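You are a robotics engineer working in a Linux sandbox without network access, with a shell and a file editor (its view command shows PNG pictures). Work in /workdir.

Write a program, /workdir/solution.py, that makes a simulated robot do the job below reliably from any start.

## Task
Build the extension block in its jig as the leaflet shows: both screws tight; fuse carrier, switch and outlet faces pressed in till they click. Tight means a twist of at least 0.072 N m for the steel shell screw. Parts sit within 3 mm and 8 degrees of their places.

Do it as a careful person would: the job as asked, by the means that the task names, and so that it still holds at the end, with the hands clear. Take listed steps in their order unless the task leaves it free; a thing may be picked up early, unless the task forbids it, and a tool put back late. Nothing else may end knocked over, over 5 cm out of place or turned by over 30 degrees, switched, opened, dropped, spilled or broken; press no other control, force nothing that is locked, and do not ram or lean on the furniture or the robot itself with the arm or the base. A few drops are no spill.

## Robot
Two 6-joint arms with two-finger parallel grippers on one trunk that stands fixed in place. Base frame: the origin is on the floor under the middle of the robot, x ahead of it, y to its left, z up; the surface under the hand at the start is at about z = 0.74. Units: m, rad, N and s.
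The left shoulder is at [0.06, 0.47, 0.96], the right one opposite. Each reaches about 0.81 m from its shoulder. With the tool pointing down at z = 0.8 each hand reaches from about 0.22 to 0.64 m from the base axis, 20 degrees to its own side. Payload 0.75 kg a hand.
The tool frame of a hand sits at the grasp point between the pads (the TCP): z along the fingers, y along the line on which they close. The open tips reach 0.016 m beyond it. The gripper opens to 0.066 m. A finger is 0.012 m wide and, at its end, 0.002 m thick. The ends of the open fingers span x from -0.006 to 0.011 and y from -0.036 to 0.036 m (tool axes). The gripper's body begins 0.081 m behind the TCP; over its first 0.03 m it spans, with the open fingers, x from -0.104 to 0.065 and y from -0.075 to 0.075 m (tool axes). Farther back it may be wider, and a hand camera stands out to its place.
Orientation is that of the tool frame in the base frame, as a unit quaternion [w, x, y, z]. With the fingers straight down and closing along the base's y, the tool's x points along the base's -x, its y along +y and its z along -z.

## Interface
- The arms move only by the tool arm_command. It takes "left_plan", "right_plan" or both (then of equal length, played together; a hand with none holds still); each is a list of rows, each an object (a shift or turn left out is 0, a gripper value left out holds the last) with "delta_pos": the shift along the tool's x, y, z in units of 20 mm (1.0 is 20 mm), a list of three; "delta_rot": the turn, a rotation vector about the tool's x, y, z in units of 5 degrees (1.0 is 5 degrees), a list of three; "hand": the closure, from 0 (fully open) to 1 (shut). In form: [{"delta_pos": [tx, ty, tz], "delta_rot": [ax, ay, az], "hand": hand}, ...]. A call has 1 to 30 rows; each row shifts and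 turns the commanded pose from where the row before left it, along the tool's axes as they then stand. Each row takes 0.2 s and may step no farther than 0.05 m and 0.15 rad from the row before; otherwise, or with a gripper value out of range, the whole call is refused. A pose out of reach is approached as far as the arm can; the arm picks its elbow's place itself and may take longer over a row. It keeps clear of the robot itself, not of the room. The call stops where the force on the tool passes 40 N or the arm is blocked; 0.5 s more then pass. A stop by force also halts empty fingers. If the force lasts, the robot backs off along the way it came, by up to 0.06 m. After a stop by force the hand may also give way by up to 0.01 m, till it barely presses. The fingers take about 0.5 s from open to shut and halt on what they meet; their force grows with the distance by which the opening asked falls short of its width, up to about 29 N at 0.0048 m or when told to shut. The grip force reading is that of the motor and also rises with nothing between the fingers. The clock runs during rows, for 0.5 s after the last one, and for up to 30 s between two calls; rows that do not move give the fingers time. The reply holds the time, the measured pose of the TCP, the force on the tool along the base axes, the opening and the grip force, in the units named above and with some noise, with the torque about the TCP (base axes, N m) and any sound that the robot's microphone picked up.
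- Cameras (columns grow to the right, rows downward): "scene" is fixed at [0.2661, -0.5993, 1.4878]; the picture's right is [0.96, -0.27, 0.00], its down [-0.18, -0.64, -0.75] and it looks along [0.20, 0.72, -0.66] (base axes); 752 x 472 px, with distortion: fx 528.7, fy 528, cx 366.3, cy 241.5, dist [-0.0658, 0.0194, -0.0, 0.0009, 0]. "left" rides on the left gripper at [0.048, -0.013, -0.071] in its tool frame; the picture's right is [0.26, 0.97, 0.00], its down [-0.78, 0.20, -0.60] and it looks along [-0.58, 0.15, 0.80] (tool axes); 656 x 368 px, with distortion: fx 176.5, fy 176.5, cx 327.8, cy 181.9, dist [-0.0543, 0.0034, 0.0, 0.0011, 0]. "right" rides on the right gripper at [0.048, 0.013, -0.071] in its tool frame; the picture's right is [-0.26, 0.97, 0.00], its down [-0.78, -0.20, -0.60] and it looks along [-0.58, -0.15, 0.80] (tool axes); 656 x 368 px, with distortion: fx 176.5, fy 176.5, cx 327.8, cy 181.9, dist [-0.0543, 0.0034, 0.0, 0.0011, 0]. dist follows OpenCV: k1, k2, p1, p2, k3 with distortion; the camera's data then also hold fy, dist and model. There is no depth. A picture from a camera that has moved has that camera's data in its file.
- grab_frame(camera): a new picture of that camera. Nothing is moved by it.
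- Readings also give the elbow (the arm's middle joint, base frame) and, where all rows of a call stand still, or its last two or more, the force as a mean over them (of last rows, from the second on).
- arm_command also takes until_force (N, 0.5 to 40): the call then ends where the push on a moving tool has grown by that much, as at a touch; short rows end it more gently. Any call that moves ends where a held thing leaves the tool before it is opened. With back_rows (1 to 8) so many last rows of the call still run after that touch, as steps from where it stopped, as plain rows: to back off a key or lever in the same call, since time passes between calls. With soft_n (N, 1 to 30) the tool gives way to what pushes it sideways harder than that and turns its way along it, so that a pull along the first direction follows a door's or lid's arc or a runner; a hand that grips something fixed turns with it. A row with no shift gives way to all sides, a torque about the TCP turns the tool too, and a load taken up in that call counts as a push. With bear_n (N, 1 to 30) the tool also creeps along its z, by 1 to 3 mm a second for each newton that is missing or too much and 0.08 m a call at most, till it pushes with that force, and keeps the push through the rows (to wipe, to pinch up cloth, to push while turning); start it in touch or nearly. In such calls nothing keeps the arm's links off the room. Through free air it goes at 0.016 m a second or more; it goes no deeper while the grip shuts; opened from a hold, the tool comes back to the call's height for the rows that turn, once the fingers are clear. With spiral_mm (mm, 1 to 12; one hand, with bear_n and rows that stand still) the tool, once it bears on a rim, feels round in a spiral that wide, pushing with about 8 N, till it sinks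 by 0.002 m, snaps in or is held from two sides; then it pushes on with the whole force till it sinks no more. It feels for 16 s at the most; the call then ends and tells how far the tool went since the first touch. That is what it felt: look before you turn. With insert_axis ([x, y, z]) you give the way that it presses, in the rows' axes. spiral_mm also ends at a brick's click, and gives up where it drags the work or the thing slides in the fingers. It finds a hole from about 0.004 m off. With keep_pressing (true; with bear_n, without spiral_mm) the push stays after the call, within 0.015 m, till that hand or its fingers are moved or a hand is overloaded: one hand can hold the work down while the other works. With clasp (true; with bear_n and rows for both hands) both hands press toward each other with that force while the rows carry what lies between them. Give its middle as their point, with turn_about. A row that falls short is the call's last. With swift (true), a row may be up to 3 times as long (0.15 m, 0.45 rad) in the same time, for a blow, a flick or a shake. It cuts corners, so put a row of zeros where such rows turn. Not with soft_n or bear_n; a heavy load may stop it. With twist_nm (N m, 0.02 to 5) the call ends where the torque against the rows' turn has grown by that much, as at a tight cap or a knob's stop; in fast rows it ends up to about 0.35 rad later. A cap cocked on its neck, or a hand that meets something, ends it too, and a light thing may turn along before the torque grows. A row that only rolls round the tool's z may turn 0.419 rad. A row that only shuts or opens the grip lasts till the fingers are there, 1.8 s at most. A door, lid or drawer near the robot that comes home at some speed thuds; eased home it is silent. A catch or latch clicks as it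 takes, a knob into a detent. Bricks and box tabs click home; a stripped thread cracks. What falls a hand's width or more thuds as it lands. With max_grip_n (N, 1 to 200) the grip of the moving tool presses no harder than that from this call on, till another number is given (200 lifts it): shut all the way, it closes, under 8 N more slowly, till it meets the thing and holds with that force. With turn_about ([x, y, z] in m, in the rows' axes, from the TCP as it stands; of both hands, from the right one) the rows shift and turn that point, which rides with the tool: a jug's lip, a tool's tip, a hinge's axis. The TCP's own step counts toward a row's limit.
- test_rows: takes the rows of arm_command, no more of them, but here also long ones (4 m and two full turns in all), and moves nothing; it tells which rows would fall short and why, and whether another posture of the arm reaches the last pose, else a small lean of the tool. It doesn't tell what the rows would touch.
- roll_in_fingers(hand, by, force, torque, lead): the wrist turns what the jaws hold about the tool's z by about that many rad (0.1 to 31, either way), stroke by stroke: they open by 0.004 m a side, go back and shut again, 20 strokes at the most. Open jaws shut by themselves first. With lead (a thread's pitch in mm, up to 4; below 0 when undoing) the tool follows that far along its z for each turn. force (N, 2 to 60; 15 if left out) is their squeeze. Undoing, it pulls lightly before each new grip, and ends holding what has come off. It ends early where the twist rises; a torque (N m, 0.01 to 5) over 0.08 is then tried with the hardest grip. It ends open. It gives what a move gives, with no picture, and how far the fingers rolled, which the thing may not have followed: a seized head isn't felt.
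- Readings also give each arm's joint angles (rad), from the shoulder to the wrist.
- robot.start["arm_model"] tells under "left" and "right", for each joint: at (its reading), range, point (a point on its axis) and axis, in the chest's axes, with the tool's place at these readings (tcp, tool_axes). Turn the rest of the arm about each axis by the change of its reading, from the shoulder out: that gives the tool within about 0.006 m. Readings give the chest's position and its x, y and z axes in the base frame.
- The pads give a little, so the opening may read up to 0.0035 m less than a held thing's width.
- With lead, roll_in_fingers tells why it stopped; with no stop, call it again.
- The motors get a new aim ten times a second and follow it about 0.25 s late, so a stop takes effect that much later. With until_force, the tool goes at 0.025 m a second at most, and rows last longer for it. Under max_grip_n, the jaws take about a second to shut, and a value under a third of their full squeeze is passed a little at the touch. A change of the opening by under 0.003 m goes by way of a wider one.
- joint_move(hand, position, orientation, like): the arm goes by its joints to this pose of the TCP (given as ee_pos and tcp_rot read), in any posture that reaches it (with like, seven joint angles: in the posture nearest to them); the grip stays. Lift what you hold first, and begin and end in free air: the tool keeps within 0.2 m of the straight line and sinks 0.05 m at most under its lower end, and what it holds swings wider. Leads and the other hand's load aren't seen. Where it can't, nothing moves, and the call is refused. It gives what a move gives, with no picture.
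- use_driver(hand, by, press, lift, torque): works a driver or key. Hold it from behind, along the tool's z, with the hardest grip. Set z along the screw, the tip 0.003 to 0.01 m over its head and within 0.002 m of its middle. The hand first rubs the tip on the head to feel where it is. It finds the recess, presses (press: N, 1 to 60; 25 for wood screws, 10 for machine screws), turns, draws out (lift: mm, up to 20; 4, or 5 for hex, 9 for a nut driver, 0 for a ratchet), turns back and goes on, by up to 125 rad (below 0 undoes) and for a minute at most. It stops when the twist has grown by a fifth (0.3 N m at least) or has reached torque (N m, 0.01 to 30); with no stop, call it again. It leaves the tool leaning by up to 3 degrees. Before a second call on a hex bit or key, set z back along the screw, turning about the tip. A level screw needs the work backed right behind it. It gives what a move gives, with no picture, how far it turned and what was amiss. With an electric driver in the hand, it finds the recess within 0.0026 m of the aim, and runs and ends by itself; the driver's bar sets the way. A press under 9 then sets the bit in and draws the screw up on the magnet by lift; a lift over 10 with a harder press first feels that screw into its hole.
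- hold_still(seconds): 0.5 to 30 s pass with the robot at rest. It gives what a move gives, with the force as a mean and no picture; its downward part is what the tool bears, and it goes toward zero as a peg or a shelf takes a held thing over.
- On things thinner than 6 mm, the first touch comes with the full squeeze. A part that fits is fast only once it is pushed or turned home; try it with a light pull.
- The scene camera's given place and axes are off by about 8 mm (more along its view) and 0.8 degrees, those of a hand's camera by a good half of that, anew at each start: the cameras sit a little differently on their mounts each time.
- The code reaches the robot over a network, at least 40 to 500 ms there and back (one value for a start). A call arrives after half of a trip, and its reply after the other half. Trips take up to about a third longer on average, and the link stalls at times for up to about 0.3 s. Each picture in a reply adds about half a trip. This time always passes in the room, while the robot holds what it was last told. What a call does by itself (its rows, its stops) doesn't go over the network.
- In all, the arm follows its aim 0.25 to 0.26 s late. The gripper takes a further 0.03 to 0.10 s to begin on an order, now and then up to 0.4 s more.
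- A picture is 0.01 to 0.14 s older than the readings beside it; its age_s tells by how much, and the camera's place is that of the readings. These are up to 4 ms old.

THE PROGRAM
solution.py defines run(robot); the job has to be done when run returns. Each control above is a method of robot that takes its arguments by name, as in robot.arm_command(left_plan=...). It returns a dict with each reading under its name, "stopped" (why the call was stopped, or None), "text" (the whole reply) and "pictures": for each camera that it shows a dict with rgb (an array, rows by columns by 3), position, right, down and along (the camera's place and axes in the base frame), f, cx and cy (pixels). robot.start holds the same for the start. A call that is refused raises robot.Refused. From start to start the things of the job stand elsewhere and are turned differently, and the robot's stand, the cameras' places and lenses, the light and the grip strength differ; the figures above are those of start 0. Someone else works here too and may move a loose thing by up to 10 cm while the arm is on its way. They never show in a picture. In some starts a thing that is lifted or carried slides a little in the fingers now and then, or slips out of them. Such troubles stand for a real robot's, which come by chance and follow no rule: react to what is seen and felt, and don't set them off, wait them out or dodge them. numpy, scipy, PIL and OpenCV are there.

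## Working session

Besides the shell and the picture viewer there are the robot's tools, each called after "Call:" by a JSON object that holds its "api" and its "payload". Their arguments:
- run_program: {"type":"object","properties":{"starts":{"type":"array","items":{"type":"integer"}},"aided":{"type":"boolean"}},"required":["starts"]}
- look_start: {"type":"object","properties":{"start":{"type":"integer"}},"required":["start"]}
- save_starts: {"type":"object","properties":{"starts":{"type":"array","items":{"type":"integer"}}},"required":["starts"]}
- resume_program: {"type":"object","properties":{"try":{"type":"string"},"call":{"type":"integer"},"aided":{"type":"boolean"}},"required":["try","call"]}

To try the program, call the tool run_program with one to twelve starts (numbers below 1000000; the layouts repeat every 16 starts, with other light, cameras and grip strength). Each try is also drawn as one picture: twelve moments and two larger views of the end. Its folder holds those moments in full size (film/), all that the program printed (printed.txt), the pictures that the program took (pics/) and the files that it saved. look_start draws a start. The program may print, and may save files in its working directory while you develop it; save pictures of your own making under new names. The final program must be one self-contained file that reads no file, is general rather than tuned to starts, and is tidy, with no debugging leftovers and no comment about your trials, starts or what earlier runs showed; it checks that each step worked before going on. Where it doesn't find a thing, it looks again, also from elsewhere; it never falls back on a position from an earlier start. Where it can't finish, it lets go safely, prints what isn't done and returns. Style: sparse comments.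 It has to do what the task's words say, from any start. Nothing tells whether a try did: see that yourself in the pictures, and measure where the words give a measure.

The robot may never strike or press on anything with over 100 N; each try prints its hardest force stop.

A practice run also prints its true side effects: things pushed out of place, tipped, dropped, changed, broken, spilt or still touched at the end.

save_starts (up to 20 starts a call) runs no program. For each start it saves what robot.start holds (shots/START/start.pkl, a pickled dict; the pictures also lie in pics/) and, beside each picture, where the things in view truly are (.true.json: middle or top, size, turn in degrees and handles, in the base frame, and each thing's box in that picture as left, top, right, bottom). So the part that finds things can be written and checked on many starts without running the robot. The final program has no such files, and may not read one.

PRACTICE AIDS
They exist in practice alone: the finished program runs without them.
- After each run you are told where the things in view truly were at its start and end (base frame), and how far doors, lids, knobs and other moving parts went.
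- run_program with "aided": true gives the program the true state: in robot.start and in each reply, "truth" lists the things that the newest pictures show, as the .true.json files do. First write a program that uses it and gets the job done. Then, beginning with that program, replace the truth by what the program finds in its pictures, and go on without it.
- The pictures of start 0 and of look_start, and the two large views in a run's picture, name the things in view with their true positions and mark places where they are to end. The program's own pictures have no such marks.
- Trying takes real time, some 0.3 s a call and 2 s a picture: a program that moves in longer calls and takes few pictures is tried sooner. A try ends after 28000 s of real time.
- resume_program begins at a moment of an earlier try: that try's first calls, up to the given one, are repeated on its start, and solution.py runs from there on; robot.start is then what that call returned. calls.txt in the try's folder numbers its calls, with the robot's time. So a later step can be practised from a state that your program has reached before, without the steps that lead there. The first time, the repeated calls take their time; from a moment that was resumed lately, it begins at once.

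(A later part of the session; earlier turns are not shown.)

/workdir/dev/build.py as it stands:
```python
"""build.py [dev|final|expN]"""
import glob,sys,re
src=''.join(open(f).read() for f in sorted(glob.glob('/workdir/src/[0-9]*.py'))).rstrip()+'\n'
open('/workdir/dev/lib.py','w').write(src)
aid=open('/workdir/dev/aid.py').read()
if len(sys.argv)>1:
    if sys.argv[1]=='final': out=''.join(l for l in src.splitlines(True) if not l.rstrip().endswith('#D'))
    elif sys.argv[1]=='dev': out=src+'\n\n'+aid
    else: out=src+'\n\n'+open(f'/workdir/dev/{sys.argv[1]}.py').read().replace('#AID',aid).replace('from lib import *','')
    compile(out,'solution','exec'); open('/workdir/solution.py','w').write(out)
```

Call:
{"api": "run_program", "payload": {"starts": [99,105,112,103,109,126], "aided": true}}

```text
start 99: the program ran to its end; ended at 1179 s after 502 calls; force stops 0; side effects: block driver is still touched; picture: runs/033_start99/film.png
truly, at the start (base frame, m): grey cord sleeve middle [0.675, -0.192, 0.762], turned -57.0 degrees; upper block shell middle [0.493, -0.055, 0.759], turned -90.0 degrees; brass contact strip middle [0.64, 0.15, 0.761], turned -90.0 degrees; brass contact strip middle [0.6, 0.15, 0.761], turned -90.0 degrees; blue fuse carrier middle [0.414, -0.116, 0.746], turned -92.0 degrees; black mains switch middle [0.667, -0.343, 0.75], turned -156.0 degrees; steel shell screw middle [0.53, -0.301, 0.762], turned 67.0 degrees; steel shell screw middle [0.457, -0.27, 0.762], turned 163.0 degrees; pink outlet face middle [0.353, 0.114, 0.746], turned -1.0 degrees; pink outlet face middle [0.507, 0.117, 0.758], turned -113.0 degrees; pink outlet face middle [0.375, -0.018, 0.746], turned -129.0 degrees; cross screwdriver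 middle [0.494, -0.292, 0.858], turned 92.0 degrees; extension block work board middle [0.555, -0.055, 0.775], turned -90.0 degrees; cross screwdriver middle [0.624, -0.389, 0.858], turned 92.0 degrees; white socket module middle [0.5, -0.42, 0.765], turned -90.0 degrees; panda eye middle [0.528, 0.305, 0.761], turned -90.0 degrees
truly, at the end (base frame, m): grey cord sleeve middle [0.489, -0.192, 0.762], turned -57.0 degrees; upper block shell middle [0.324, -0.056, 0.759], turned -90.0 degrees; brass contact strip middle [0.455, 0.149, 0.761], turned -90.0 degrees; blue fuse carrier middle [0.414, -0.083, 0.77], turned 90.0 degrees; black mains switch middle [0.667, -0.343, 0.75], turned -156.0 degrees; steel shell screw middle [0.345, -0.301, 0.762], turned 66.0 degrees; steel shell screw middle [0.274, -0.27, 0.762], turned 163.0 degrees; cross screwdriver middle [0.307, -0.29, 0.922], turned 91.0 degrees; extension block work board middle [0.37, -0.055, 0.775], turned -90.0 degrees; lower block shell middle [0.414, -0.055, 0.765], turned -90.0 degrees; white socket module middle [0.5, -0.42, 0.765], turned -90.0 degrees; cream switch module middle [0.5, -0.475, 0.768], turned -90.0 degrees; cross screwdriver middle [0.624, -0.389, 0.858], turned 92.0 degrees; grey dimmer module middle [0.5, -0.53, 0.77], turned -90.0 degrees; brass frame screw middle [0.47, -0.617, 0.764], turned -90.0 degrees; grey module frame middle [0.617, -0.495, 0.758], turned -90.0 degrees

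start 105: the program ran to its end; ended at 1245 s after 556 calls; force stops 0; side effects: block driver is still touched; picture: runs/033_start105/film.png
truly, at the start (base frame, m): grey cord sleeve middle [0.615, -0.184, 0.762], turned -44.0 degrees; upper block shell middle [0.443, 0.045, 0.759], turned -90.0 degrees; brass contact strip middle [0.59, 0.25, 0.761], turned -90.0 degrees; brass contact strip middle [0.55, 0.25, 0.761], turned -90.0 degrees; blue fuse carrier middle [0.408, -0.087, 0.767], turned 81.0 degrees; black mains switch middle [0.361, 0.033, 0.756], turned -1.0 degrees; steel shell screw middle [0.59, -0.135, 0.762], turned 170.0 degrees; steel shell screw middle [0.575, -0.228, 0.743], turned 103.0 degrees; pink outlet face middle [0.468, 0.292, 0.758], turned 35.0 degrees; pink outlet face middle [0.328, 0.161, 0.746], turned -34.0 degrees; pink outlet face middle [0.31, 0.052, 0.746], turned 170.0 degrees; cross screwdriver middle [0.444, -0.192, 0.858], turned 92.0 degrees; extension block work board middle [0.505, 0.045, 0.775], turned -90.0 degrees; panda eye middle [0.478, 0.405, 0.761], turned -90.0 degrees; lower block shell middle [0.55, 0.045, 0.765], turned -90.0 degrees; pink panda nose middle [0.478, 0.46, 0.761], turned -90.0 degrees
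truly, at the end (base frame, m): grey cord sleeve middle [0.485, -0.182, 0.762], turned -39.0 degrees; upper block shell middle [0.318, 0.045, 0.759], turned -89.0 degrees; blue fuse carrier middle [0.284, -0.088, 0.767], turned 82.0 degrees; black mains switch middle [0.293, 0.261, 0.768], turned -91.0 degrees; steel shell screw middle [0.455, -0.135, 0.762], turned 170.0 degrees; steel shell screw middle [0.575, -0.228, 0.743], turned 103.0 degrees; pink outlet face middle [0.351, 0.291, 0.758], turned 33.0 degrees; pink outlet face middle [0.321, 0.197, 0.758], turned -90.0 degrees; pink outlet face middle [0.382, 0.208, 0.758], turned -1.0 degrees; cross screwdriver middle [0.308, -0.192, 0.919], turned 126.0 degrees; extension block work board middle [0.369, 0.045, 0.775], turned -90.0 degrees; lower block shell middle [0.415, 0.045, 0.765], turned -90.0 degrees; white socket module middle [0.45, -0.32, 0.765], turned -90.0 degrees; cross screwdriver middle [0.574, -0.289, 0.858], turned 92.0 degrees; grey module frame middle [0.567, -0.395, 0.758], turned -90.0 degrees; wall unit work board middle [0.505, -0.535, 0.775], turned -90.0 degrees

start 112: the program ran to its end; ended at 1164 s after 575 calls; force stops 0; side effects: block driver is still touched; picture: runs/033_start112/film.png
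truly, at the start (base frame, m): grey cord sleeve middle [0.478, 0.155, 0.762], turned -61.0 degrees; upper block shell middle [0.389, 0.036, 0.759], turned 98.0 degrees; brass contact strip middle [0.59, 0.25, 0.761], turned -90.0 degrees; brass contact strip middle [0.55, 0.25, 0.761], turned -90.0 degrees; blue fuse carrier middle [0.492, 0.057, 0.767], turned 131.0 degrees; black mains switch middle [0.586, -0.243, 0.75], turned -3.0 degrees; steel shell screw middle [0.356, -0.136, 0.75], turned 16.0 degrees; steel shell screw middle [0.485, -0.123, 0.762], turned -52.0 degrees; pink outlet face middle [0.429, 0.324, 0.752], turned 103.0 degrees; pink outlet face middle [0.369, 0.198, 0.753], turned 68.0 degrees; pink outlet face middle [0.657, 0.337, 0.746], turned -93.0 degrees; cross screwdriver middle [0.444, -0.192, 0.858], turned 92.0 degrees; extension block work board middle [0.505, 0.045, 0.775], turned -90.0 degrees; lower block shell middle [0.55, 0.045, 0.765], turned -90.0 degrees; cross screwdriver middle [0.574, -0.289, 0.858], turned 92.0 degrees; panda eye middle [0.478, 0.405, 0.761], turned -90.0 degrees
truly, at the end (base frame, m): grey cord sleeve middle [0.341, 0.155, 0.762], turned -60.0 degrees; upper block shell middle [0.288, 0.025, 0.759], turned -88.0 degrees; brass contact strip middle [0.452, 0.25, 0.761], turned -89.0 degrees; brass contact strip middle [0.412, 0.251, 0.761], turned -89.0 degrees; blue fuse carrier middle [0.358, 0.057, 0.767], turned 132.0 degrees; black mains switch middle [0.586, -0.243, 0.75], turned -3.0 degrees; steel shell screw middle [0.35, -0.123, 0.762], turned -51.0 degrees; pink outlet face middle [0.327, 0.275, 0.758], turned -90.0 degrees; pink outlet face middle [0.316, 0.21, 0.758], turned 90.0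 degrees; pink outlet face middle [0.657, 0.337, 0.746], turned -93.0 degrees; cross screwdriver middle [0.313, -0.196, 0.922], turned 177.0 degrees; extension block work board middle [0.369, 0.045, 0.775], turned -89.0 degrees; lower block shell middle [0.415, 0.046, 0.765], turned -90.0 degrees; white socket module middle [0.45, -0.32, 0.765], turned -90.0 degrees; cross screwdriver middle [0.574, -0.289, 0.858], turned 92.0 degrees; cream switch module middle [0.45, -0.375, 0.768], turned -90.0 degrees

start 103: the program ran to its end; ended at 1174 s after 591 calls; force stops 0; side effects: block driver is still touched; picture: runs/033_start103/film.png
truly, at the start (base frame, m): grey cord sleeve middle [0.616, -0.078, 0.762], turned -133.0 degrees; upper block shell middle [0.396, -0.011, 0.759], turned -124.0 degrees; brass contact strip middle [0.59, 0.2, 0.761], turned -90.0 degrees; brass contact strip middle [0.55, 0.2, 0.761], turned -90.0 degrees; blue fuse carrier middle [0.484, -0.251, 0.767], turned -168.0 degrees; black mains switch middle [0.413, -0.149, 0.768], turned -116.0 degrees; steel shell screw middle [0.354, -0.221, 0.75], turned 153.0 degrees; steel shell screw middle [0.474, -0.167, 0.762], turned -99.0 degrees; pink outlet face middle [0.469, 0.232, 0.758], turned 57.0 degrees; pink outlet face middle [0.636, 0.272, 0.752], turned -74.0 degrees; pink outlet face middle [0.618, 0.089, 0.758], turned -119.0 degrees; panda eye middle [0.478, 0.355, 0.761], turned -90.0 degrees; extension block work board middle [0.505, -0.005, 0.775], turned -90.0 degrees; cross screwdriver middle [0.444, -0.242, 0.858], turned 92.0 degrees; lower block shell middle [0.55, -0.005, 0.765], turned -90.0 degrees; pink panda nose middle [0.478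, 0.41, 0.761], turned -90.0 degrees
truly, at the end (base frame, m): grey cord sleeve middle [0.486, -0.078, 0.762], turned -133.0 degrees; upper block shell middle [0.325, 0.006, 0.759], turned -89.0 degrees; brass contact strip middle [0.416, 0.199, 0.761], turned -90.0 degrees; blue fuse carrier middle [0.374, -0.25, 0.767], turned -164.0 degrees; black mains switch middle [0.294, -0.147, 0.768], turned -107.0 degrees; steel shell screw middle [0.461, -0.228, 0.762], turned 51.0 degrees; steel shell screw middle [0.348, -0.168, 0.762], turned -99.0 degrees; pink outlet face middle [0.352, 0.23, 0.758], turned 57.0 degrees; pink outlet face middle [0.31, 0.171, 0.758], turned 119.0 degrees; pink outlet face middle [0.371, 0.153, 0.758], turned 179.0 degrees; cross screwdriver middle [0.317, -0.246, 0.934], turned 114.0 degrees; white socket module middle [0.45, -0.37, 0.765], turned -90.0 degrees; cross screwdriver middle [0.574, -0.339, 0.858], turned 92.0 degrees; extension block work board middle [0.372, -0.006, 0.775], turned -90.0 degrees; lower block shell middle [0.418, -0.005, 0.765], turned -90.0 degrees; black panda ear middle [0.424, 0.495, 0.763], turned -90.0 degrees

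start 109: the program ran to its end; ended at 1204 s after 613 calls; force stops 0; side effects: none; picture: runs/033_start109/film.png
truly, at the start (base frame, m): grey cord sleeve middle [0.507, -0.176, 0.762], turned 93.0 degrees; upper block shell middle [0.443, 0.045, 0.759], turned -90.0 degrees; brass contact strip middle [0.59, 0.25, 0.761], turned -90.0 degrees; brass contact strip middle [0.55, 0.25, 0.761], turned -90.0 degrees; blue fuse carrier middle [0.363, -0.185, 0.746], turned 94.0 degrees; black mains switch middle [0.589, -0.215, 0.768], turned -109.0 degrees; steel shell screw middle [0.343, -0.077, 0.75], turned 87.0 degrees; pink outlet face middle [0.614, 0.103, 0.758], turned 11.0 degrees; pink outlet face middle [0.365, 0.128, 0.752], turned 96.0 degrees; pink outlet face middle [0.293, 0.236, 0.746], turned 0.0 degrees; cross screwdriver middle [0.444, -0.192, 0.858], turned 92.0 degrees; extension block work board middle [0.505, 0.045, 0.775], turned -90.0 degrees; lower block shell middle [0.55, 0.045, 0.765], turned -90.0 degrees; cross screwdriver middle [0.574, -0.289, 0.858], turned 92.0 degrees; white socket module middle [0.45, -0.32, 0.765], turned -90.0 degrees; panda eye middle [0.478, 0.405, 0.761], turned -90.0 degrees
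truly, at the end (base frame, m): grey cord sleeve middle [0.377, -0.176, 0.762], turned 100.0 degrees; upper block shell middle [0.316, 0.045, 0.759], turned -90.0 degrees; brass contact strip middle [0.455, 0.249, 0.761], turned -90.0 degrees; brass contact strip middle [0.416, 0.25, 0.761], turned -90.0 degrees; blue fuse carrier middle [0.415, 0.017, 0.77], turned 90.0 degrees; black mains switch middle [0.472, -0.211, 0.768], turned -108.0 degrees; steel shell screw middle [0.372, 0.196, 0.762], turned -18.0 degrees; pink outlet face middle [0.488, 0.101, 0.758], turned 10.0 degrees; pink outlet face middle [0.326, 0.255, 0.758], turned 89.0 degrees; pink outlet face middle [0.319, 0.196, 0.758], turned 90.0 degrees; cross screwdriver middle [0.311, -0.191, 0.858], turned 107.0 degrees; white socket module middle [0.45, -0.32, 0.765], turned -90.0 degrees; cream switch module middle [0.45, -0.375, 0.768], turned -90.0 degrees; cross screwdriver middle [0.574, -0.289, 0.858], turned 92.0 degrees; grey dimmer module middle [0.45, -0.43, 0.77], turned -90.0 degrees; grey module frame middle [0.567, -0.395, 0.758], turned -90.0 degrees

start 126: the program ran to its end; ended at 1205 s after 608 calls; force stops 0; side effects: block driver is still touched; picture: runs/033_start126/film.png
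truly, at the start (base frame, m): grey cord sleeve middle [0.34, -0.108, 0.75], turned -97.0 degrees; upper block shell middle [0.443, 0.045, 0.759], turned -90.0 degrees; brass contact strip middle [0.59, 0.25, 0.761], turned -90.0 degrees; brass contact strip middle [0.55, 0.25, 0.761], turned -90.0 degrees; blue fuse carrier middle [0.42, -0.107, 0.767], turned -49.0 degrees; black mains switch middle [0.349, -0.051, 0.756], turned 60.0 degrees; steel shell screw middle [0.496, -0.01, 0.762], turned 12.0 degrees; steel shell screw middle [0.523, -0.197, 0.762], turned -38.0 degrees; pink outlet face middle [0.454, 0.198, 0.758], turned 102.0 degrees; pink outlet face middle [0.621, 0.061, 0.758], turned 55.0 degrees; pink outlet face middle [0.334, 0.027, 0.746], turned 96.0 degrees; cross screwdriver middle [0.444, -0.192, 0.858], turned 92.0 degrees; extension block work board middle [0.505, 0.045, 0.775], turned -90.0 degrees; lower block shell middle [0.55, 0.045, 0.765], turned -90.0 degrees; panda eye middle [0.478, 0.405, 0.761], turned -90.0 degrees; pink panda nose middle [0.478, 0.46, 0.761], turned -90.0 degrees
truly, at the end (base frame, m): grey cord sleeve middle [0.457, -0.1, 0.762], turned 60.0 degrees; upper block shell middle [0.326, 0.045, 0.759], turned -89.0 degrees; brass contact strip middle [0.461, 0.251, 0.761], turned -89.0 degrees; brass contact strip middle [0.421, 0.251, 0.761], turned -89.0 degrees; blue fuse carrier middle [0.3, -0.108, 0.767], turned -40.0 degrees; black mains switch middle [0.468, -0.171, 0.768], turned -87.0 degrees; steel shell screw middle [0.369, -0.009, 0.762], turned 13.0 degrees; steel shell screw middle [0.398, -0.196, 0.762], turned -38.0 degrees; pink outlet face middle [0.337, 0.198, 0.758], turned 102.0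 degrees; pink outlet face middle [0.39, 0.238, 0.758], turned 179.0 degrees; pink outlet face middle [0.33, 0.257, 0.758], turned 90.0 degrees; cross screwdriver middle [0.321, -0.193, 0.922], turned 115.0 degrees; extension block work board middle [0.378, 0.046, 0.775], turned -89.0 degrees; lower block shell middle [0.423, 0.046, 0.765], turned -90.0 degrees; white socket module middle [0.45, -0.32, 0.765], turned -90.0 degrees; cross screwdriver middle [0.574, -0.289, 0.858], turned 92.0 degrees
```

```bash
cd /workdir/dev; python3 build.py final; cd ../runs; for d in 033*; do echo "## $d"; grep -E "\] set \[|ease|  down |returned|Trace|Error" $d/log.txt | cut -c1-110 | sed -E 's/ [0-9]+s c[0-9]+//'; done
```

```text
## 033_start103
[256] set [-0.5, 0.4, -5.7, -0.5] drv [ 236. -106.] z52 t1
[257]   ease 0 [  0.3  -0.6 -13.3  -5.2   1.8  -3.3] drv [ 236. -105.] z45 t1
[258]   down [  0.2  -1.1 -49.7  -4.9   1.4   3.1] drv [ 237. -105.] z8 t1
[263] returned drv [ 237. -105.] z4 t1
[266] returned drv [ 237. -104.] z4 t1
[296] set [-1.3, -0.4, -5.0, -0.5] drv [ 237. -104.] z53 t2
[297]   ease 0 [ -0.6   0.6 -10.7   0.6   4.2  -4.6] drv [ 236. -104.] z48 t2
[298]   down [  5.4   5.  -44.1   9.9 -14.4  -9.6] drv [ 235. -102.] z16 t0
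[308] returned drv [ 236. -102.] z3 t1
[311] returned drv [ 238. -102.] z3 t1
[339] set [0.6, 1.1, -5.2, -0.3] drv [ 238. -105.] z52 t2
[340]   ease 0 [ -1.2  -0.1 -12.    0.7   1.7  -3. ] drv [ 238. -105.] z45 t2
[341]   down [ -0.8  -1.2 -48.1  -3.2   2.7   1.4] drv [ 238. -105.] z9 t2
[346] returned drv [ 239. -105.] z4 t2
[349] returned drv [ 238. -107.] z4 t1
[381] set [-0.5, -0.4, -5.1, 0.2] drv [ 238. -103.] z54 t2
[382]   ease 0 [ -0.6   0.8 -13.    2.1   2.9   2.3] drv [ 238. -103.] z46 t2
[383]   down [ -0.8  -0.2 -50.9  -1.    3.6   2.4] drv [ 238. -103.] z8 t2
[387] returned drv [ 238. -103.] z4 t2
[390] returned drv [ 238. -103.] z4 t2
[417] set [0.5, 1.6, -5.5, -0.5] drv [ 239. -105.] z53 t2
[418]   ease 0 [ -1.1  -0.4 -13.   -0.1   0.7  -7.4] drv [ 239. -105.] z45 t2
[419]   down [ -0.7  -0.8 -50.2   1.    1.4  -0.5] drv [ 239. -105.] z8 t2
[423] returned drv [ 239. -105.] z4 t2
[426] returned drv [ 238. -106.] z3 t2
[456] set [-0.1, -0.3, -4.3, 0.5] drv [ 237. -104.] z54 t2
[457]   ease 0 [ -0.3  -0.3 -10.2  -1.7   1.2   8.5] drv [ 237. -104.] z48 t2
[458]   down [ -1.3  -1.1 -47.8  -2.    7.3   4.3] drv [ 238. -104.] z10 t2
[463] returned drv [ 238. -104.] z4 t2
[466] returned drv [ 238. -104.] z4 t1
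[493] set [0.6, -1.2, -4.0, 0.0] drv [ 237. -104.] z54 t2
[494]   ease 0 [  1.    0.5 -11.1   1.3  -3.3   1.2] drv [ 237. -104.] z47 t2
[495]   down [  1.1  -0.1 -48.9  -2.   -8.3   0.9] drv [ 238. -105.] z9 t1
[499] returned drv [ 238. -103.] z4 t1
[502] returned drv [ 242. -105.] z3 t5
[532] set [-1.0, -0.6, -5.8, 0.3] drv [ 239. -101.] z53 t3
[533]   ease 0 [ -0.8   0.3 -12.6   1.1   2.3   3.3] drv [ 239. -101.] z46 t3
[534]   down [ -0.9   0.5 -49.3   4.2   2.2  -1. ] drv [ 239. -102.] z9 t3
[538] returned drv [ 239. -102.] z3 t3
[541] returned drv [ 239. -101.] z3 t3
[568] set [-0.2, -0.5, -4.3, 0.3] drv [ 239. -103.] z54 t3
[569]   ease 0 [  1.    0.5 -11.8   0.4  -3.9   2.8] drv [ 239. -103.] z46 t3
[570]   down [  1.2   0.2 -50.2  -0.9  -1.6   3.3] drv [ 239. -103.] z8 t2
[575] returned drv [ 239. -103.] z3 t2
[578] returned drv [ 238. -101.] z3 t2
## 033_start105
[366] set [0.6, 0.5, -5.3, -0.2] drv [ 237. -106.] z54 t2
[367]   ease 0 [  0.1  -1.  -12.1  -7.4  -2.3   0.9] drv [ 238. -106.] z47 t2
[368]   down [  0.4  -0.8 -49.4  -5.1   0.2   3.5] drv [ 238. -106.] z10 t2
[373] returned drv [ 238. -106.] z4 t2
[376] returned drv [ 238. -108.] z3 t2
[405] set [-0.0, 0.1, -6.3, -0.3] drv [ 238. -105.] z50 t3
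[406]   ease 0 [  0.5   0.1 -12.4   3.7  -3.8  -3.6] drv [ 238. -104.] z43 t2
[407]   down [ -0.3  -0.4 -49.    2.5  -5.5   7.9] drv [ 238. -105.] z7 t2
[410] returned drv [ 238. -105.] z4 t2
[413] returned drv [ 238. -105.] z4 t2
[441] set [-0.1, 0.7, -6.0, -0.3] drv [ 238. -106.] z53 t2
[442]   ease 0 [ -0.6  -0.4 -11.4  -1.6   1.6   6.4] drv [ 238. -106.] z47 t2
[443]   down [ -0.2  -0.8 -50.1  -1.4  -1.4   1. ] drv [ 238. -106.] z8 t2
[447] returned drv [ 238. -106.] z4 t2
[450] returned drv [ 238. -108.] z3 t2
[480] set [0.6, -1.2, -5.4, 0.1] drv [ 237. -105.] z54 t2
[481]   ease 0 [  0.1  -1.5 -13.2  -2.5  -3.    1.2] drv [ 237. -105.] z46 t2
[482]   down [ -0.1  -2.3 -50.5  -9.7   2.1   7.3] drv [ 237. -105.] z9 t2
[487] returned drv [ 237. -105.] z4 t2
[490] returned drv [ 237. -107.] z3 t2
[520] set [-0.1, 0.7, -5.4, -0.9] drv [ 237. -108.] z52 t1
[521]   ease 0 [ -0.8  -0.8 -11.9  -5.6   1.3   3.1] drv [ 237. -107.] z46 t1
[522]   down [ -0.2   0.7 -46.9  -0.3  -4.7   4.5] drv [ 236. -107.] z11 t1
[528] returned drv [ 237. -107.] z4 t1
[531] returned drv [ 237. -107.] z4 t1
## 033_start109
[300] set [1.0, -2.4, -3.8, -0.3] drv [ 238. -104.] z52 t2
[301]   ease 0 [  0.9   1.8 -12.4   3.7  -5.   -0. ] drv [ 238. -105.] z44 t2
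[302]   down [  0.6   1.8 -49.3   2.4  -2.3   0.3] drv [ 237. -104.] z7 t2
[306] returned drv [ 237. -104.] z3 t2
[309] returned drv [ 237. -103.] z3 t2
[341] set [-0.6, -0.6, -5.1, -0.2] drv [ 238. -105.] z52 t2
[342]   ease 0 [ -0.5  -0.7 -12.7  -3.7   2.9  -1.8] drv [ 238. -105.] z44 t2
[343]   down [ -0.1  -1.2 -48.2  -6.3   2.9  -7.1] drv [ 238. -104.] z9 t2
[347] returned drv [ 238. -104.] z4 t2
[350] returned drv [ 236. -103.] z3 t1
[376] set [-0.3, -0.4, -5.4, -0.2] drv [ 238. -104.] z53 t2
[377]   ease 0 [  0.4  -0.5 -11.5  -1.3   1.6  -3.9] drv [ 238. -105.] z46 t2
[378]   down [  1.1  -0.7 -49.   -3.   -2.    0.1] drv [ 238. -104.] z9 t2
[383] returned drv [ 237. -104.] z4 t2
[386] returned drv [ 237. -104.] z4 t2
[417] set [-0.4, 1.0, -4.4, -0.3] drv [ 236. -105.] z54 t2
[418]   ease 0 [ 0.2  0.7 -9.4  1.3  1.8 -2.8] drv [ 236. -105.] z49 t2
[419]   down [  0.6  -0.4 -48.7  -2.4   4.3  -4. ] drv [ 237. -104.] z10 t2
[424] returned drv [ 237. -104.] z4 t2
[427] returned drv [ 237. -104.] z4 t2
[456] set [-0.2, 0.4, -4.5, -0.3] drv [ 238. -106.] z53 t2
[457]   ease 0 [  0.2  -0.5 -12.5  -2.1  -3.9  -2.3] drv [ 238. -105.] z45 t2
[458]   down [  0.5   0.  -49.4  -2.3   3.2  -0.1] drv [ 237. -104.] z8 t2
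[462] returned drv [ 237. -105.] z4 t2
[465] returned drv [ 237. -104.] z4 t2
[492] set [-1.0, -1.0, -5.8, 0.2] drv [ 238. -105.] z51 t2
[493]   ease 0 [ -1.4   0.5 -12.1   0.6   3.9   3.2] drv [ 238. -105.] z45 t2
[494]   down [ -2.2   0.6 -50.1  -0.5   7.6   0.3] drv [ 237. -105.] z7 t2
[498] returned drv [ 237. -106.] z4 t2
[501] returned drv [ 237. -106.] z4 t2
[528] set [0.2, -0.6, -4.7, -0.2] drv [ 237. -104.] z53 t2
[529]   ease 0 [  1.    0.6 -12.1  -0.2   2.9  -1.5] drv [ 237. -104.] z45 t2
[530]   down [  0.8   0.4 -50.2  -1.3   0.5  -4.3] drv [ 237. -104.] z7 t2
[534] returned drv [ 237. -104.] z3 t2
[537] returned drv [ 237. -103.] z3 t2
[565] set [-0.3, 0.0, -2.7, -0.2] drv [ 238. -104.] z56 t2
[566]   ease 0 [ -0.5   0.7 -11.6  -0.7   3.9  -1.5] drv [ 237. -104.] z47 t2
[567]   down [ -0.1   1.  -48.9  -2.2   1.3  -4.5] drv [ 236. -104.] z10 t2
[572] returned drv [ 236. -104.] z4 t2
[575] returned drv [ 236. -104.] z4 t1
[603] set [0.2, 1.2, -4.8, -0.9] drv [ 237. -106.] z53 t2
[604]   ease 0 [  0.5  -0.1 -12.1  -1.1  -3.7   3.3] drv [ 237. -104.] z45 t2
[605]   down [  0.   -0.4 -49.4  -2.4  -1.    6. ] drv [ 237. -104.] z8 t2
[609] returned drv [ 237. -104.] z4 t2
[612] returned drv [ 236. -104.] z4 t1
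## 033_start112
[357] set [0.1, -1.2, -5.5, -0.1] drv [ 237. -104.] z52 t1
[358]   ease 0 [  1.2   0.3 -13.   -1.4  -5.6  -3.9] drv [ 237. -104.] z45 t1
[359]   down [  2.    0.2 -48.6  -2.9  -8.6  -1.8] drv [ 237. -103.] z9 t1
[364] returned drv [ 237. -103.] z3 t1
[367] returned drv [ 237. -103.] z3 t1
[396] set [0.8, -0.1, -5.8, 0.0] drv [ 237. -103.] z53 t2
[397]   ease 0 [  0.7  -0.9 -13.6  -3.2  -1.1  -3.2] drv [ 237. -103.] z45 t2
[398]   down [  5.6   4.5 -41.8  10.6 -17.8   0.2] drv [ 235. -102.] z18 t0
[429] set [0.3, -0.9, -5.2, -0.6] drv [ 236. -102.] z54 t2
[430]   ease 0 [ -0.2  -1.  -13.   -2.3   0.2  -5.8] drv [ 236. -102.] z46 t2
[431]   down [  4.6   2.6 -44.7   5.4 -14.8  -2.8] drv [ 235. -102.] z17 t0
[465] set [0.4, -0.5, -5.6, -0.2] drv [ 236. -101.] z55 t1
[466]   ease 0 [ -0.3  -0.4 -13.   -7.2   5.5  -3.2] drv [ 235. -101.] z47 t1
[467]   down [  1.8   2.1 -45.7   3.5  -6.6   2.6] drv [ 235. -102.] z17 t0
[477] returned drv [ 236. -101.] z3 t1
[480] returned drv [ 237. -101.] z3 t1
[507] set [0.1, -0.4, -3.9, -0.2] drv [ 236. -103.] z57 t4
[508]   ease 0 [-0.   1.6 -4.  11.9  3.4  2.3] drv [ 237. -103.] z57 t4
[510]   ease 1 [  1.1  -3.2 -12.1  -4.6  -2.8  -0.6] drv [ 240. -102.] z49 t3
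[511]   down [  0.3  -1.7 -49.9  -2.6   0.1  -4.7] drv [ 239. -103.] z11 t3
[517] returned drv [ 239. -103.] z3 t3
[520] returned drv [ 239. -101.] z3 t2
[549] set [1.1, -0.7, -5.2, -0.0] drv [ 239. -100.] z54 t3
[550]   ease 0 [  0.3  -1.1 -13.8  -6.    0.6  -2.3] drv [ 239. -100.] z45 t3
[551]   down [  5.3   5.8 -41.6  14.4 -11.7   1.7] drv [237. -99.] z19 t1
## 033_start126
[262] set [0.2, -0.5, -5.5, -0.2] drv [ 238. -104.] z53 t2
[263]   ease 0 [  0.7  -0.  -13.4  -4.3  -4.2  -1.7] drv [ 238. -103.] z44 t2
[264]   down [  0.5  -0.  -49.   -0.4  -7.3  -3.8] drv [ 238. -104.] z9 t2
[269] returned drv [ 238. -104.] z4 t2
[272] returned drv [ 237. -104.] z4 t1
[301] set [-0.3, -0.5, -5.8, -0.0] drv [ 237. -103.] z54 t1
[302]   ease 0 [ -0.7   0.3 -12.8  -2.1   2.1  -3.2] drv [ 236. -103.] z47 t1
[303]   down [  4.1   5.  -41.2  11.9 -15.3   0.1] drv [ 235. -102.] z19 t0
[313] returned drv [ 237. -101.] z3 t1
[316] returned drv [ 242. -105.] z3 t5
[344] set [-0.4, 0.4, -5.1, 0.3] drv [ 240. -102.] z53 t3
[345]   ease 0 [  0.3  -0.5 -12.2  -3.8  -1.4   4.6] drv [ 240. -102.] z46 t3
[346]   down [  9.7   6.3 -41.   23.1 -27.1  -9.3] drv [239. -99.] z19 t2
[354] returned drv [ 239. -101.] z3 t2
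[357] returned drv [ 237. -101.] z3 t1
[385] set [0.2, 0.6, -4.2, 0.1] drv [ 238. -101.] z55 t2
[386]   ease 0 [ -0.2  -0.2 -12.8  -0.5   1.    1.1] drv [ 238. -101.] z47 t2
[387]   down [  5.6   5.6 -45.   14.4 -14.6   2.4] drv [ 236. -100.] z16 t1
[418] set [-0.1, 0.1, -2.9, -0.1] drv [ 236. -100.] z57 t3
[419]   ease 0 [ 1.7  2.2 -3.3  7.3 -6.4 -1.2] drv [ 236. -100.] z57 t3
[421]   ease 1 [ -0.   -2.2 -11.7  -3.2  -0.1   7.3] drv [ 239. -101.] z48 t2
[422]   down [ -0.4  -1.5 -49.7  -3.8   4.    1.6] drv [ 238. -101.] z10 t2
[428] returned drv [ 238. -101.] z3 t2
[431] returned drv [ 238. -101.] z3 t2
[458] set [0.7, 0.5, -4.7, 0.2] drv [ 239. -102.] z54 t2
[459]   ease 0 [ -0.4   0.6 -11.8   3.2  -3.2   4.3] drv [ 239. -103.] z47 t2
[460]   down [ -0.3   0.2 -49.4  -3.3  -1.6   1.8] drv [ 238. -103.] z9 t2
[465] returned drv [ 238. -103.] z4 t2
[468] returned drv [ 238. -106.] z3 t2
[495] set [-0.9, 0.1, -5.7, -0.2] drv [ 237. -102.] z53 t1
[496]   ease 0 [ -0.4   0.8 -12.8  -1.5   3.7  -5.7] drv [ 236. -102.] z45 t1
[497]   down [  2.5   4.9 -41.6   8.7  -7.6  -5.1] drv [ 235. -102.] z17 t0
[507] returned drv [ 236. -100.] z3 t1
[510] returned drv [ 241. -101.] z3 t4
[539] set [-0.1, 1.5, -6.3, 0.9] drv [ 241. -102.] z51 t4
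[540]   ease 0 [ -1.1  -0.1 -12.9  -2.7   7.8   1. ] drv [ 240. -101.] z45 t4
[541]   down [  7.1   4.7 -44.   17.8 -20.2  -5.1] drv [240. -99.] z15 t3
[549] returned drv [ 240. -100.] z3 t3
[552] returned drv [ 237. -101.] z3 t1
[581] set [0.0, -0.3, -5.6, 0.0] drv [ 238. -101.] z51 t3
[582]   ease 0 [ -0.4   0.2 -12.4   2.5  -3.2   0.7] drv [ 238. -101.] z44 t3
[583]   down [ -0.3  -0.2 -50.2   0.3  -2.9  -1.6] drv [ 238. -101.] z6 t3
[587] returned drv [ 238. -101.] z3 t3
[590] returned drv [ 238. -101.] z3 t3
## 033_start99
[316] set [-0.9, -1.3, -3.9, -0.7] drv [ 236. -106.] z54 t2
[317]   ease 0 [  1.2  -0.3 -11.5  -2.5  -5.   -6.8] drv [ 237. -106.] z46 t2
[318]   down [  0.8   0.1 -48.3  -1.   -0.8  -0.9] drv [ 237. -105.] z10 t2
[322] returned drv [ 237. -106.] z4 t2
[325] returned drv [ 237. -106.] z4 t2
[359] set [0.2, 0.1, -3.6, -0.4] drv [ 237. -106.] z54 t2
[360]   ease 0 [ -0.2   0.8 -11.9   0.8  -1.   -5.6] drv [ 236. -106.] z45 t2
[361]   down [  0.5  -0.2 -50.1   0.7  -1.2 -12.7] drv [ 237. -105.] z7 t2
[365] returned drv [ 237. -106.] z4 t2
[368] returned drv [ 236. -106.] z4 t1
[397] set [-0.2, 0.8, -5.2, -0.0] drv [ 237. -106.] z53 t3
[398]   ease 0 [ -0.5  -0.5 -12.3  -2.1   5.4  -0.6] drv [ 237. -105.] z46 t3
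[399]   down [ -0.3  -1.7 -49.   -4.    5.1   1.3] drv [ 238. -105.] z10 t3
[404] returned drv [ 238. -105.] z4 t3
[407] returned drv [ 237. -107.] z3 t2
[437] set [-0.4, -0.0, -5.0, -0.2] drv [ 236. -106.] z52 t1
[438]   ease 0 [  0.1   0.6 -12.1   2.3  -0.9  -2.8] drv [ 236. -106.] z45 t1
[439]   down [ -0.    0.2 -49.5   1.2  -2.8  -1. ] drv [ 236. -106.] z7 t1
[443] returned drv [ 236. -106.] z4 t1
[446] returned drv [ 236. -107.] z3 t1
[472] set [0.7, 0.1, -5.4, -1.0] drv [ 237. -105.] z51 t2
[473]   ease 0 [  0.5   0.5 -12.4   2.5  -2.8   1.6] drv [ 237. -105.] z44 t2
[474]   down [  0.6  -0.  -49.3  -1.    1.9  -1.7] drv [ 237. -105.] z8 t2
[478] returned drv [ 237. -105.] z4 t2
[481] returned drv [ 236. -107.] z3 t1
```

```bash
cd /workdir/runs; echo "## 105"; grep -E "screw" 033_start105/log.txt | cut -c1-150; for s in 99 109; do echo "## $s"; grep -E "fuse|TROUBLE" 033_start$s/log.txt | cut -c1-170; done; echo; grep -h -E "(find|refit) screw" 03[013]*/log.txt | sed -E 's/^\[[^]]*\] +//' | cut -c1-140 | sort | awk 'NR<=60'
```

```text
## 105
[35 84s c34] stock screw (1.01, True) err [-1.  0. -0.] tilt 0/0 yaw 15/170.0
[35 84s c34] stock screw (0.79, True) err [-273.  166.  -19.] tilt 82/0 yaw 178/170.0
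[59 178s c39]   find screw (0.12, 0.18, 0.18) err [-265.  167.  -12.] tilt 180/0 yaw -18/170.0
[66 198s c40]   find screw (0.01, 0.15, 0.14) err [-216.  145.  -19.] tilt 81/0 yaw 123/170.0
[109 303s c51]   find screw (0.6, 0.23, 0.3) err [ 6. -1.  7.] tilt 0/81 yaw 2/103.0
[115 316s c52]   find screw (0.41, 0.35, 0.21) err [-0.  1.  1.] tilt 81/81 yaw -16/103.0
[123 339s c53]   find screw (0.1, 0.16, 0.17) err [-272.  165.  -19.] tilt 82/0 yaw 13/170.0
[136 370s c56]   find screw None None
[140 384s c56]   find screw None None
[179 481s c64]   find screw (0.03, 0.09, 0.18) err [-294.  166.  -11.] tilt 180/0 yaw -97/170.0
[270 649s c67] review screw 0.49 err [-1.  0. -0.] tilt 0/0 yaw 15/170.0
## 99
[34 83s c13] stock fuse carrier (1.39, True) err [-0. -0.  0.] tilt 90/90 yaw -29/-92.0
[41 122s c30]   find fuse carrier (1.38, 0.51, 0.87) err [ 1. -1. -1.] tilt 90/90 yaw 121/-92.0
[103 258s c36] pick fuse carrier right cost 4.11 2.02 tilt 37.43 q [ 1.029  0.695  1.796 -1.145  0.615 -1.136]
[109 278s c36]   refit fuse carrier 1.48 0.53 0.84 [-0.4  0.8  0.   0.3 -0.4 20.1] err [ 1. -0. -1.] tilt 90/90 yaw 108/-92.0
[128 311s c36] set down fuse carrier [180.   30.   -0.2] [ 1.6 -0.2  0.3 -2.9 -6.9 -3. ] 2
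[147 365s c38] review fuse carrier 0.84 err [-0. -0. -0.] tilt 0/0 yaw -30/150.0
[265 621s c44] plan fuse carrier 0.44
[265 621s c44] pick fuse carrier right cost 0.44 0.0 tilt 0.0 q [ 0.544  0.646  1.587  0.     0.909 -2.085]
[269 626s c44]   refit fuse carrier 1.43 0.53 0.89 [ 1.9  4.1 -0.1 -0.7 -1.9 15.7] err [-0. -0. -0.] tilt 0/0 yaw -29/151.0
[286 658s c44]   held fuse carrier 1.27 [ 0.2  0.   0.4 -0.  -0.7 -0. ] err [ 0.  1. -0.] tilt 0/1 yaw -90/90.0
[287 662s c44] IN fuse carrier [0.1, 0.0, -5.6, 0.1] true z -6 c [0, 0, -6] t 1
[290 667s c44] SEATED fuse carrier true [28. -0. 18.] yaw 180 tilt 0 z [3, 33] True
[290 667s c44] CHECKPOINT fuse carrier
## 109
[35 72s c12] stock fuse carrier (1.37, True) err [ 1.  1. -0.] tilt 90/90 yaw -54/94.0
[50 124s c26]   find fuse carrier (1.38, 0.46, 0.88) err [ 0.  1. -0.] tilt 90/90 yaw 1/94.0
[110 208s c28] pick fuse carrier right cost 6.07 3.52 tilt 30.14 q [ 0.971  0.501  2.152 -1.26   0.42  -1.097]
[116 223s c28]   refit fuse carrier 1.43 0.54 0.77 [  0.1  -0.4  -0.1   0.2  -0.1 -14.3] err [ 0.  0. -0.] tilt 90/90 yaw 6/94.0
[135 252s c29] set down fuse carrier [150.   45.   -0.2] [ 1.2  1.8  1.4  4.3 -3.4  5.1] 1
[179 334s c31] review fuse carrier 0.84 err [-1. -0. -0.] tilt 0/0 yaw 0/1.0
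[246 445s c33] plan fuse carrier 0.89
[246 445s c33] pick fuse carrier right cost 0.89 0.62 tilt 15.0 q [ 0.807  0.79   1.32  -0.246  0.862 -2.2  ]
[250 450s c33]   refit fuse carrier 1.47 0.55 0.87 [ 0.9  3.   0.  -0.1 -1.5 40.3] err [-0. -0. -0.] tilt 0/0 yaw 2/2.0
[269 483s c34]   held fuse carrier 1.53 [ 1.2  0.1 -0.6  0.   0.1 -0. ] err [-0. -1. -0.] tilt 2/1 yaw 90/90.0
[271 489s c34] IN fuse carrier [-0.6, 0.5, -5.1, 0.0] true z -6 c [0, 0, -6] t 0
[274 493s c34] SEATED fuse carrier true [28. -0. 18.] yaw 180 tilt 0 z [3, 33] True
[274 493s c34] CHECKPOINT fuse carrier

find screw (-0.17, 0.25, 0.05) err [153. 303.   2.] tilt 0/0 yaw 49/170.0
find screw (0.0, 0.12, 0.15) err [-215.  152.  -18.] tilt 81/0 yaw -104/170.0
find screw (0.01, 0.15, 0.14) err [-216.  145.  -19.] tilt 81/0 yaw 123/170.0
find screw (0.03, 0.09, 0.18) err [-294.  166.  -11.] tilt 180/0 yaw -97/170.0
find screw (0.1, 0.16, 0.17) err [-272.  165.  -19.] tilt 82/0 yaw 13/170.0
find screw (0.11, 0.25, 0.14) err [ 26. 190.  -7.] tilt 81/0 yaw 10/87.0
find screw (0.12, 0.18, 0.18) err [-265.  167.  -12.] tilt 180/0 yaw -18/170.0
find screw (0.23, 0.07, 0.01) err [220. 187.  -1.] tilt 81/0 yaw 41/32.0
find screw (0.24, 0.18, 0.06) err [-186.  -47.   29.] tilt 35/81 yaw -57/103.0
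find screw (0.26, 0.06, 0.05) err [33. 94.  5.] tilt 0/4 yaw 79/90.0
find screw (0.29, 0.09, 0.05) err [ 48. -25.  10.] tilt 0/6 yaw -6/96.0
find screw (0.31, 0.16, 0.03) err [-133.    0.    1.] tilt 180/131 yaw 172/67.0
find screw (0.34, 0.08, 0.16) err [ 93.  37. -43.] tilt 81/9 yaw -91/48.0
find screw (0.38, 0.13, 0.1) err [ -1. -60. -22.] tilt 0/9 yaw -71/48.0
find screw (0.39, 0.07, 0.26) err [135.  66. -23.] tilt 180/9 yaw 80/49.0
find screw (0.39, 0.13, 0.13) err [ 74.  30. -15.] tilt 0/9 yaw 160/49.0
find screw (0.4, 0.11, 0.2) err [  0. -52.  -2.] tilt 82/9 yaw -28/49.0
find screw (0.41, 0.35, 0.21) err [-0.  1.  1.] tilt 81/81 yaw -16/103.0
find screw (0.42, 0.14, 0.16) err [ 56.  14. -17.] tilt 0/9 yaw 73/49.0
find screw (0.42, 0.22, 0.07) err [ 64.   8. -44.] tilt 81/9 yaw 47/48.0
find screw (0.42, 0.26, 0.19) err [ 80.  29. -19.] tilt 45/9 yaw 53/48.0
find screw (0.43, 0.15, 0.19) err [-39.  80.  -3.] tilt 82/4 yaw -16/91.0
find screw (0.44, 0.22, 0.11) err [-259.   96.  -18.] tilt 81/0 yaw -178/170.0
find screw (0.45, 0.13, 0.21) err [141.  71. -27.] tilt 0/9 yaw -100/48.0
find screw (0.46, 0.15, 0.23) err [-16.  74.  -3.] tilt 82/6 yaw 160/95.0
find screw (0.47, 0.16, 0.21) err [-72. 100. -17.] tilt 0/6 yaw -83/95.0
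find screw (0.47, 0.22, 0.13) err [ 16. 180. -19.] tilt 82/0 yaw -23/13.0
find screw (0.48, 0.23, 0.11) err [-259.   70.  -12.] tilt 0/0 yaw 0/170.0
find screw (0.48, 0.25, 0.11) err [-243.   82.  -19.] tilt 81/0 yaw -88/170.0
find screw (0.5, 0.16, 0.27) err [-72. 120.  -7.] tilt 82/4 yaw -21/90.0
find screw (0.5, 0.17, 0.22) err [ 34.  87. -24.] tilt 0/6 yaw 144/95.0
find screw (0.5, 0.25, 0.13) err [ 83.  12. -45.] tilt 82/9 yaw -46/49.0
find screw (0.51, 0.16, 0.28) err [ 88.  19. -14.] tilt 81/9 yaw -50/48.0
find screw (0.51, 0.44, 0.2) err [-0.  1. -0.] tilt 0/0 yaw 15/-79.0
find screw (0.52, 0.18, 0.28) err [-80. 124. -12.] tilt 81/4 yaw -29/90.0
find screw (0.53, 0.17, 0.3) err [-56. 120.  -6.] tilt 82/4 yaw 162/91.0
find screw (0.56, 0.12, 0.39) err [-2. 79.  5.] tilt 0/4 yaw -130/90.0
find screw (0.59, 0.16, 0.42) err [-0. -0.  6.] tilt 180/0 yaw 92/32.0
find screw (0.6, 0.23, 0.3) err [ 6. -1.  7.] tilt 0/81 yaw 2/103.0
find screw (0.6, 0.31, 0.44) err [-3. -1.  2.] tilt 135/131 yaw -58/67.0
find screw (0.61, 0.17, 0.45) err [-2. 79.  9.] tilt 180/4 yaw 136/90.0
find screw (0.61, 0.18, 0.48) err [-1. -1.  2.] tilt 0/0 yaw 162/32.0
find screw (0.63, 0.18, 0.46) err [-2. -1.  7.] tilt 180/0 yaw 91/32.0
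find screw (0.64, 0.16, 0.45) err [31. 82.  4.] tilt 0/6 yaw 147/95.0
find screw (0.64, 0.34, 0.21) err [-153.  107.  -26.] tilt 81/0 yaw -87/-117.0
find screw (0.65, 0.14, 0.48) err [12. 80.  5.] tilt 0/4 yaw 135/91.0
find screw (0.65, 0.36, 0.2) err [-153.  102.  -26.] tilt 82/0 yaw -86/-117.0
find screw (0.67, 0.21, 0.42) err [ 0. -2. -1.] tilt 0/0 yaw -105/105.0
find screw (0.67, 0.38, 0.21) err [-155.  130.  -26.] tilt 81/0 yaw -90/-117.0
find screw (0.68, 0.18, 0.47) err [-0.  0.  5.] tilt 0/0 yaw 157/32.0
find screw (0.68, 0.38, 0.21) err [-154.  114.  -26.] tilt 81/0 yaw -87/-117.0
find screw (0.68, 0.38, 0.21) err [-155.  130.  -26.] tilt 82/0 yaw -91/-117.0
find screw (0.69, 0.19, 0.48) err [-0.  0.  2.] tilt 0/0 yaw 65/32.0
find screw (0.69, 0.2, 0.45) err [ 1. -1.  3.] tilt 0/0 yaw -116/163.0
find screw (0.69, 0.28, 0.55) err [32. 82.  3.] tilt 22/6 yaw 37/95.0
find screw (0.69, 0.34, 0.3) err [0. 2. 1.] tilt 81/81 yaw -26/103.0
find screw (0.69, 0.34, 0.53) err [-2. -1.  3.] tilt 137/131 yaw -131/67.0
find screw (0.69, 0.37, 0.24) err [-155.  119.  -26.] tilt 81/0 yaw 89/-117.0
find screw (0.7, 0.21, 0.47) err [ 1. -1. -1.] tilt 0/0 yaw 13/87.0
find screw (0.7, 0.4, 0.28) err [-0.  1.  0.] tilt 81/81 yaw -19/103.0
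```

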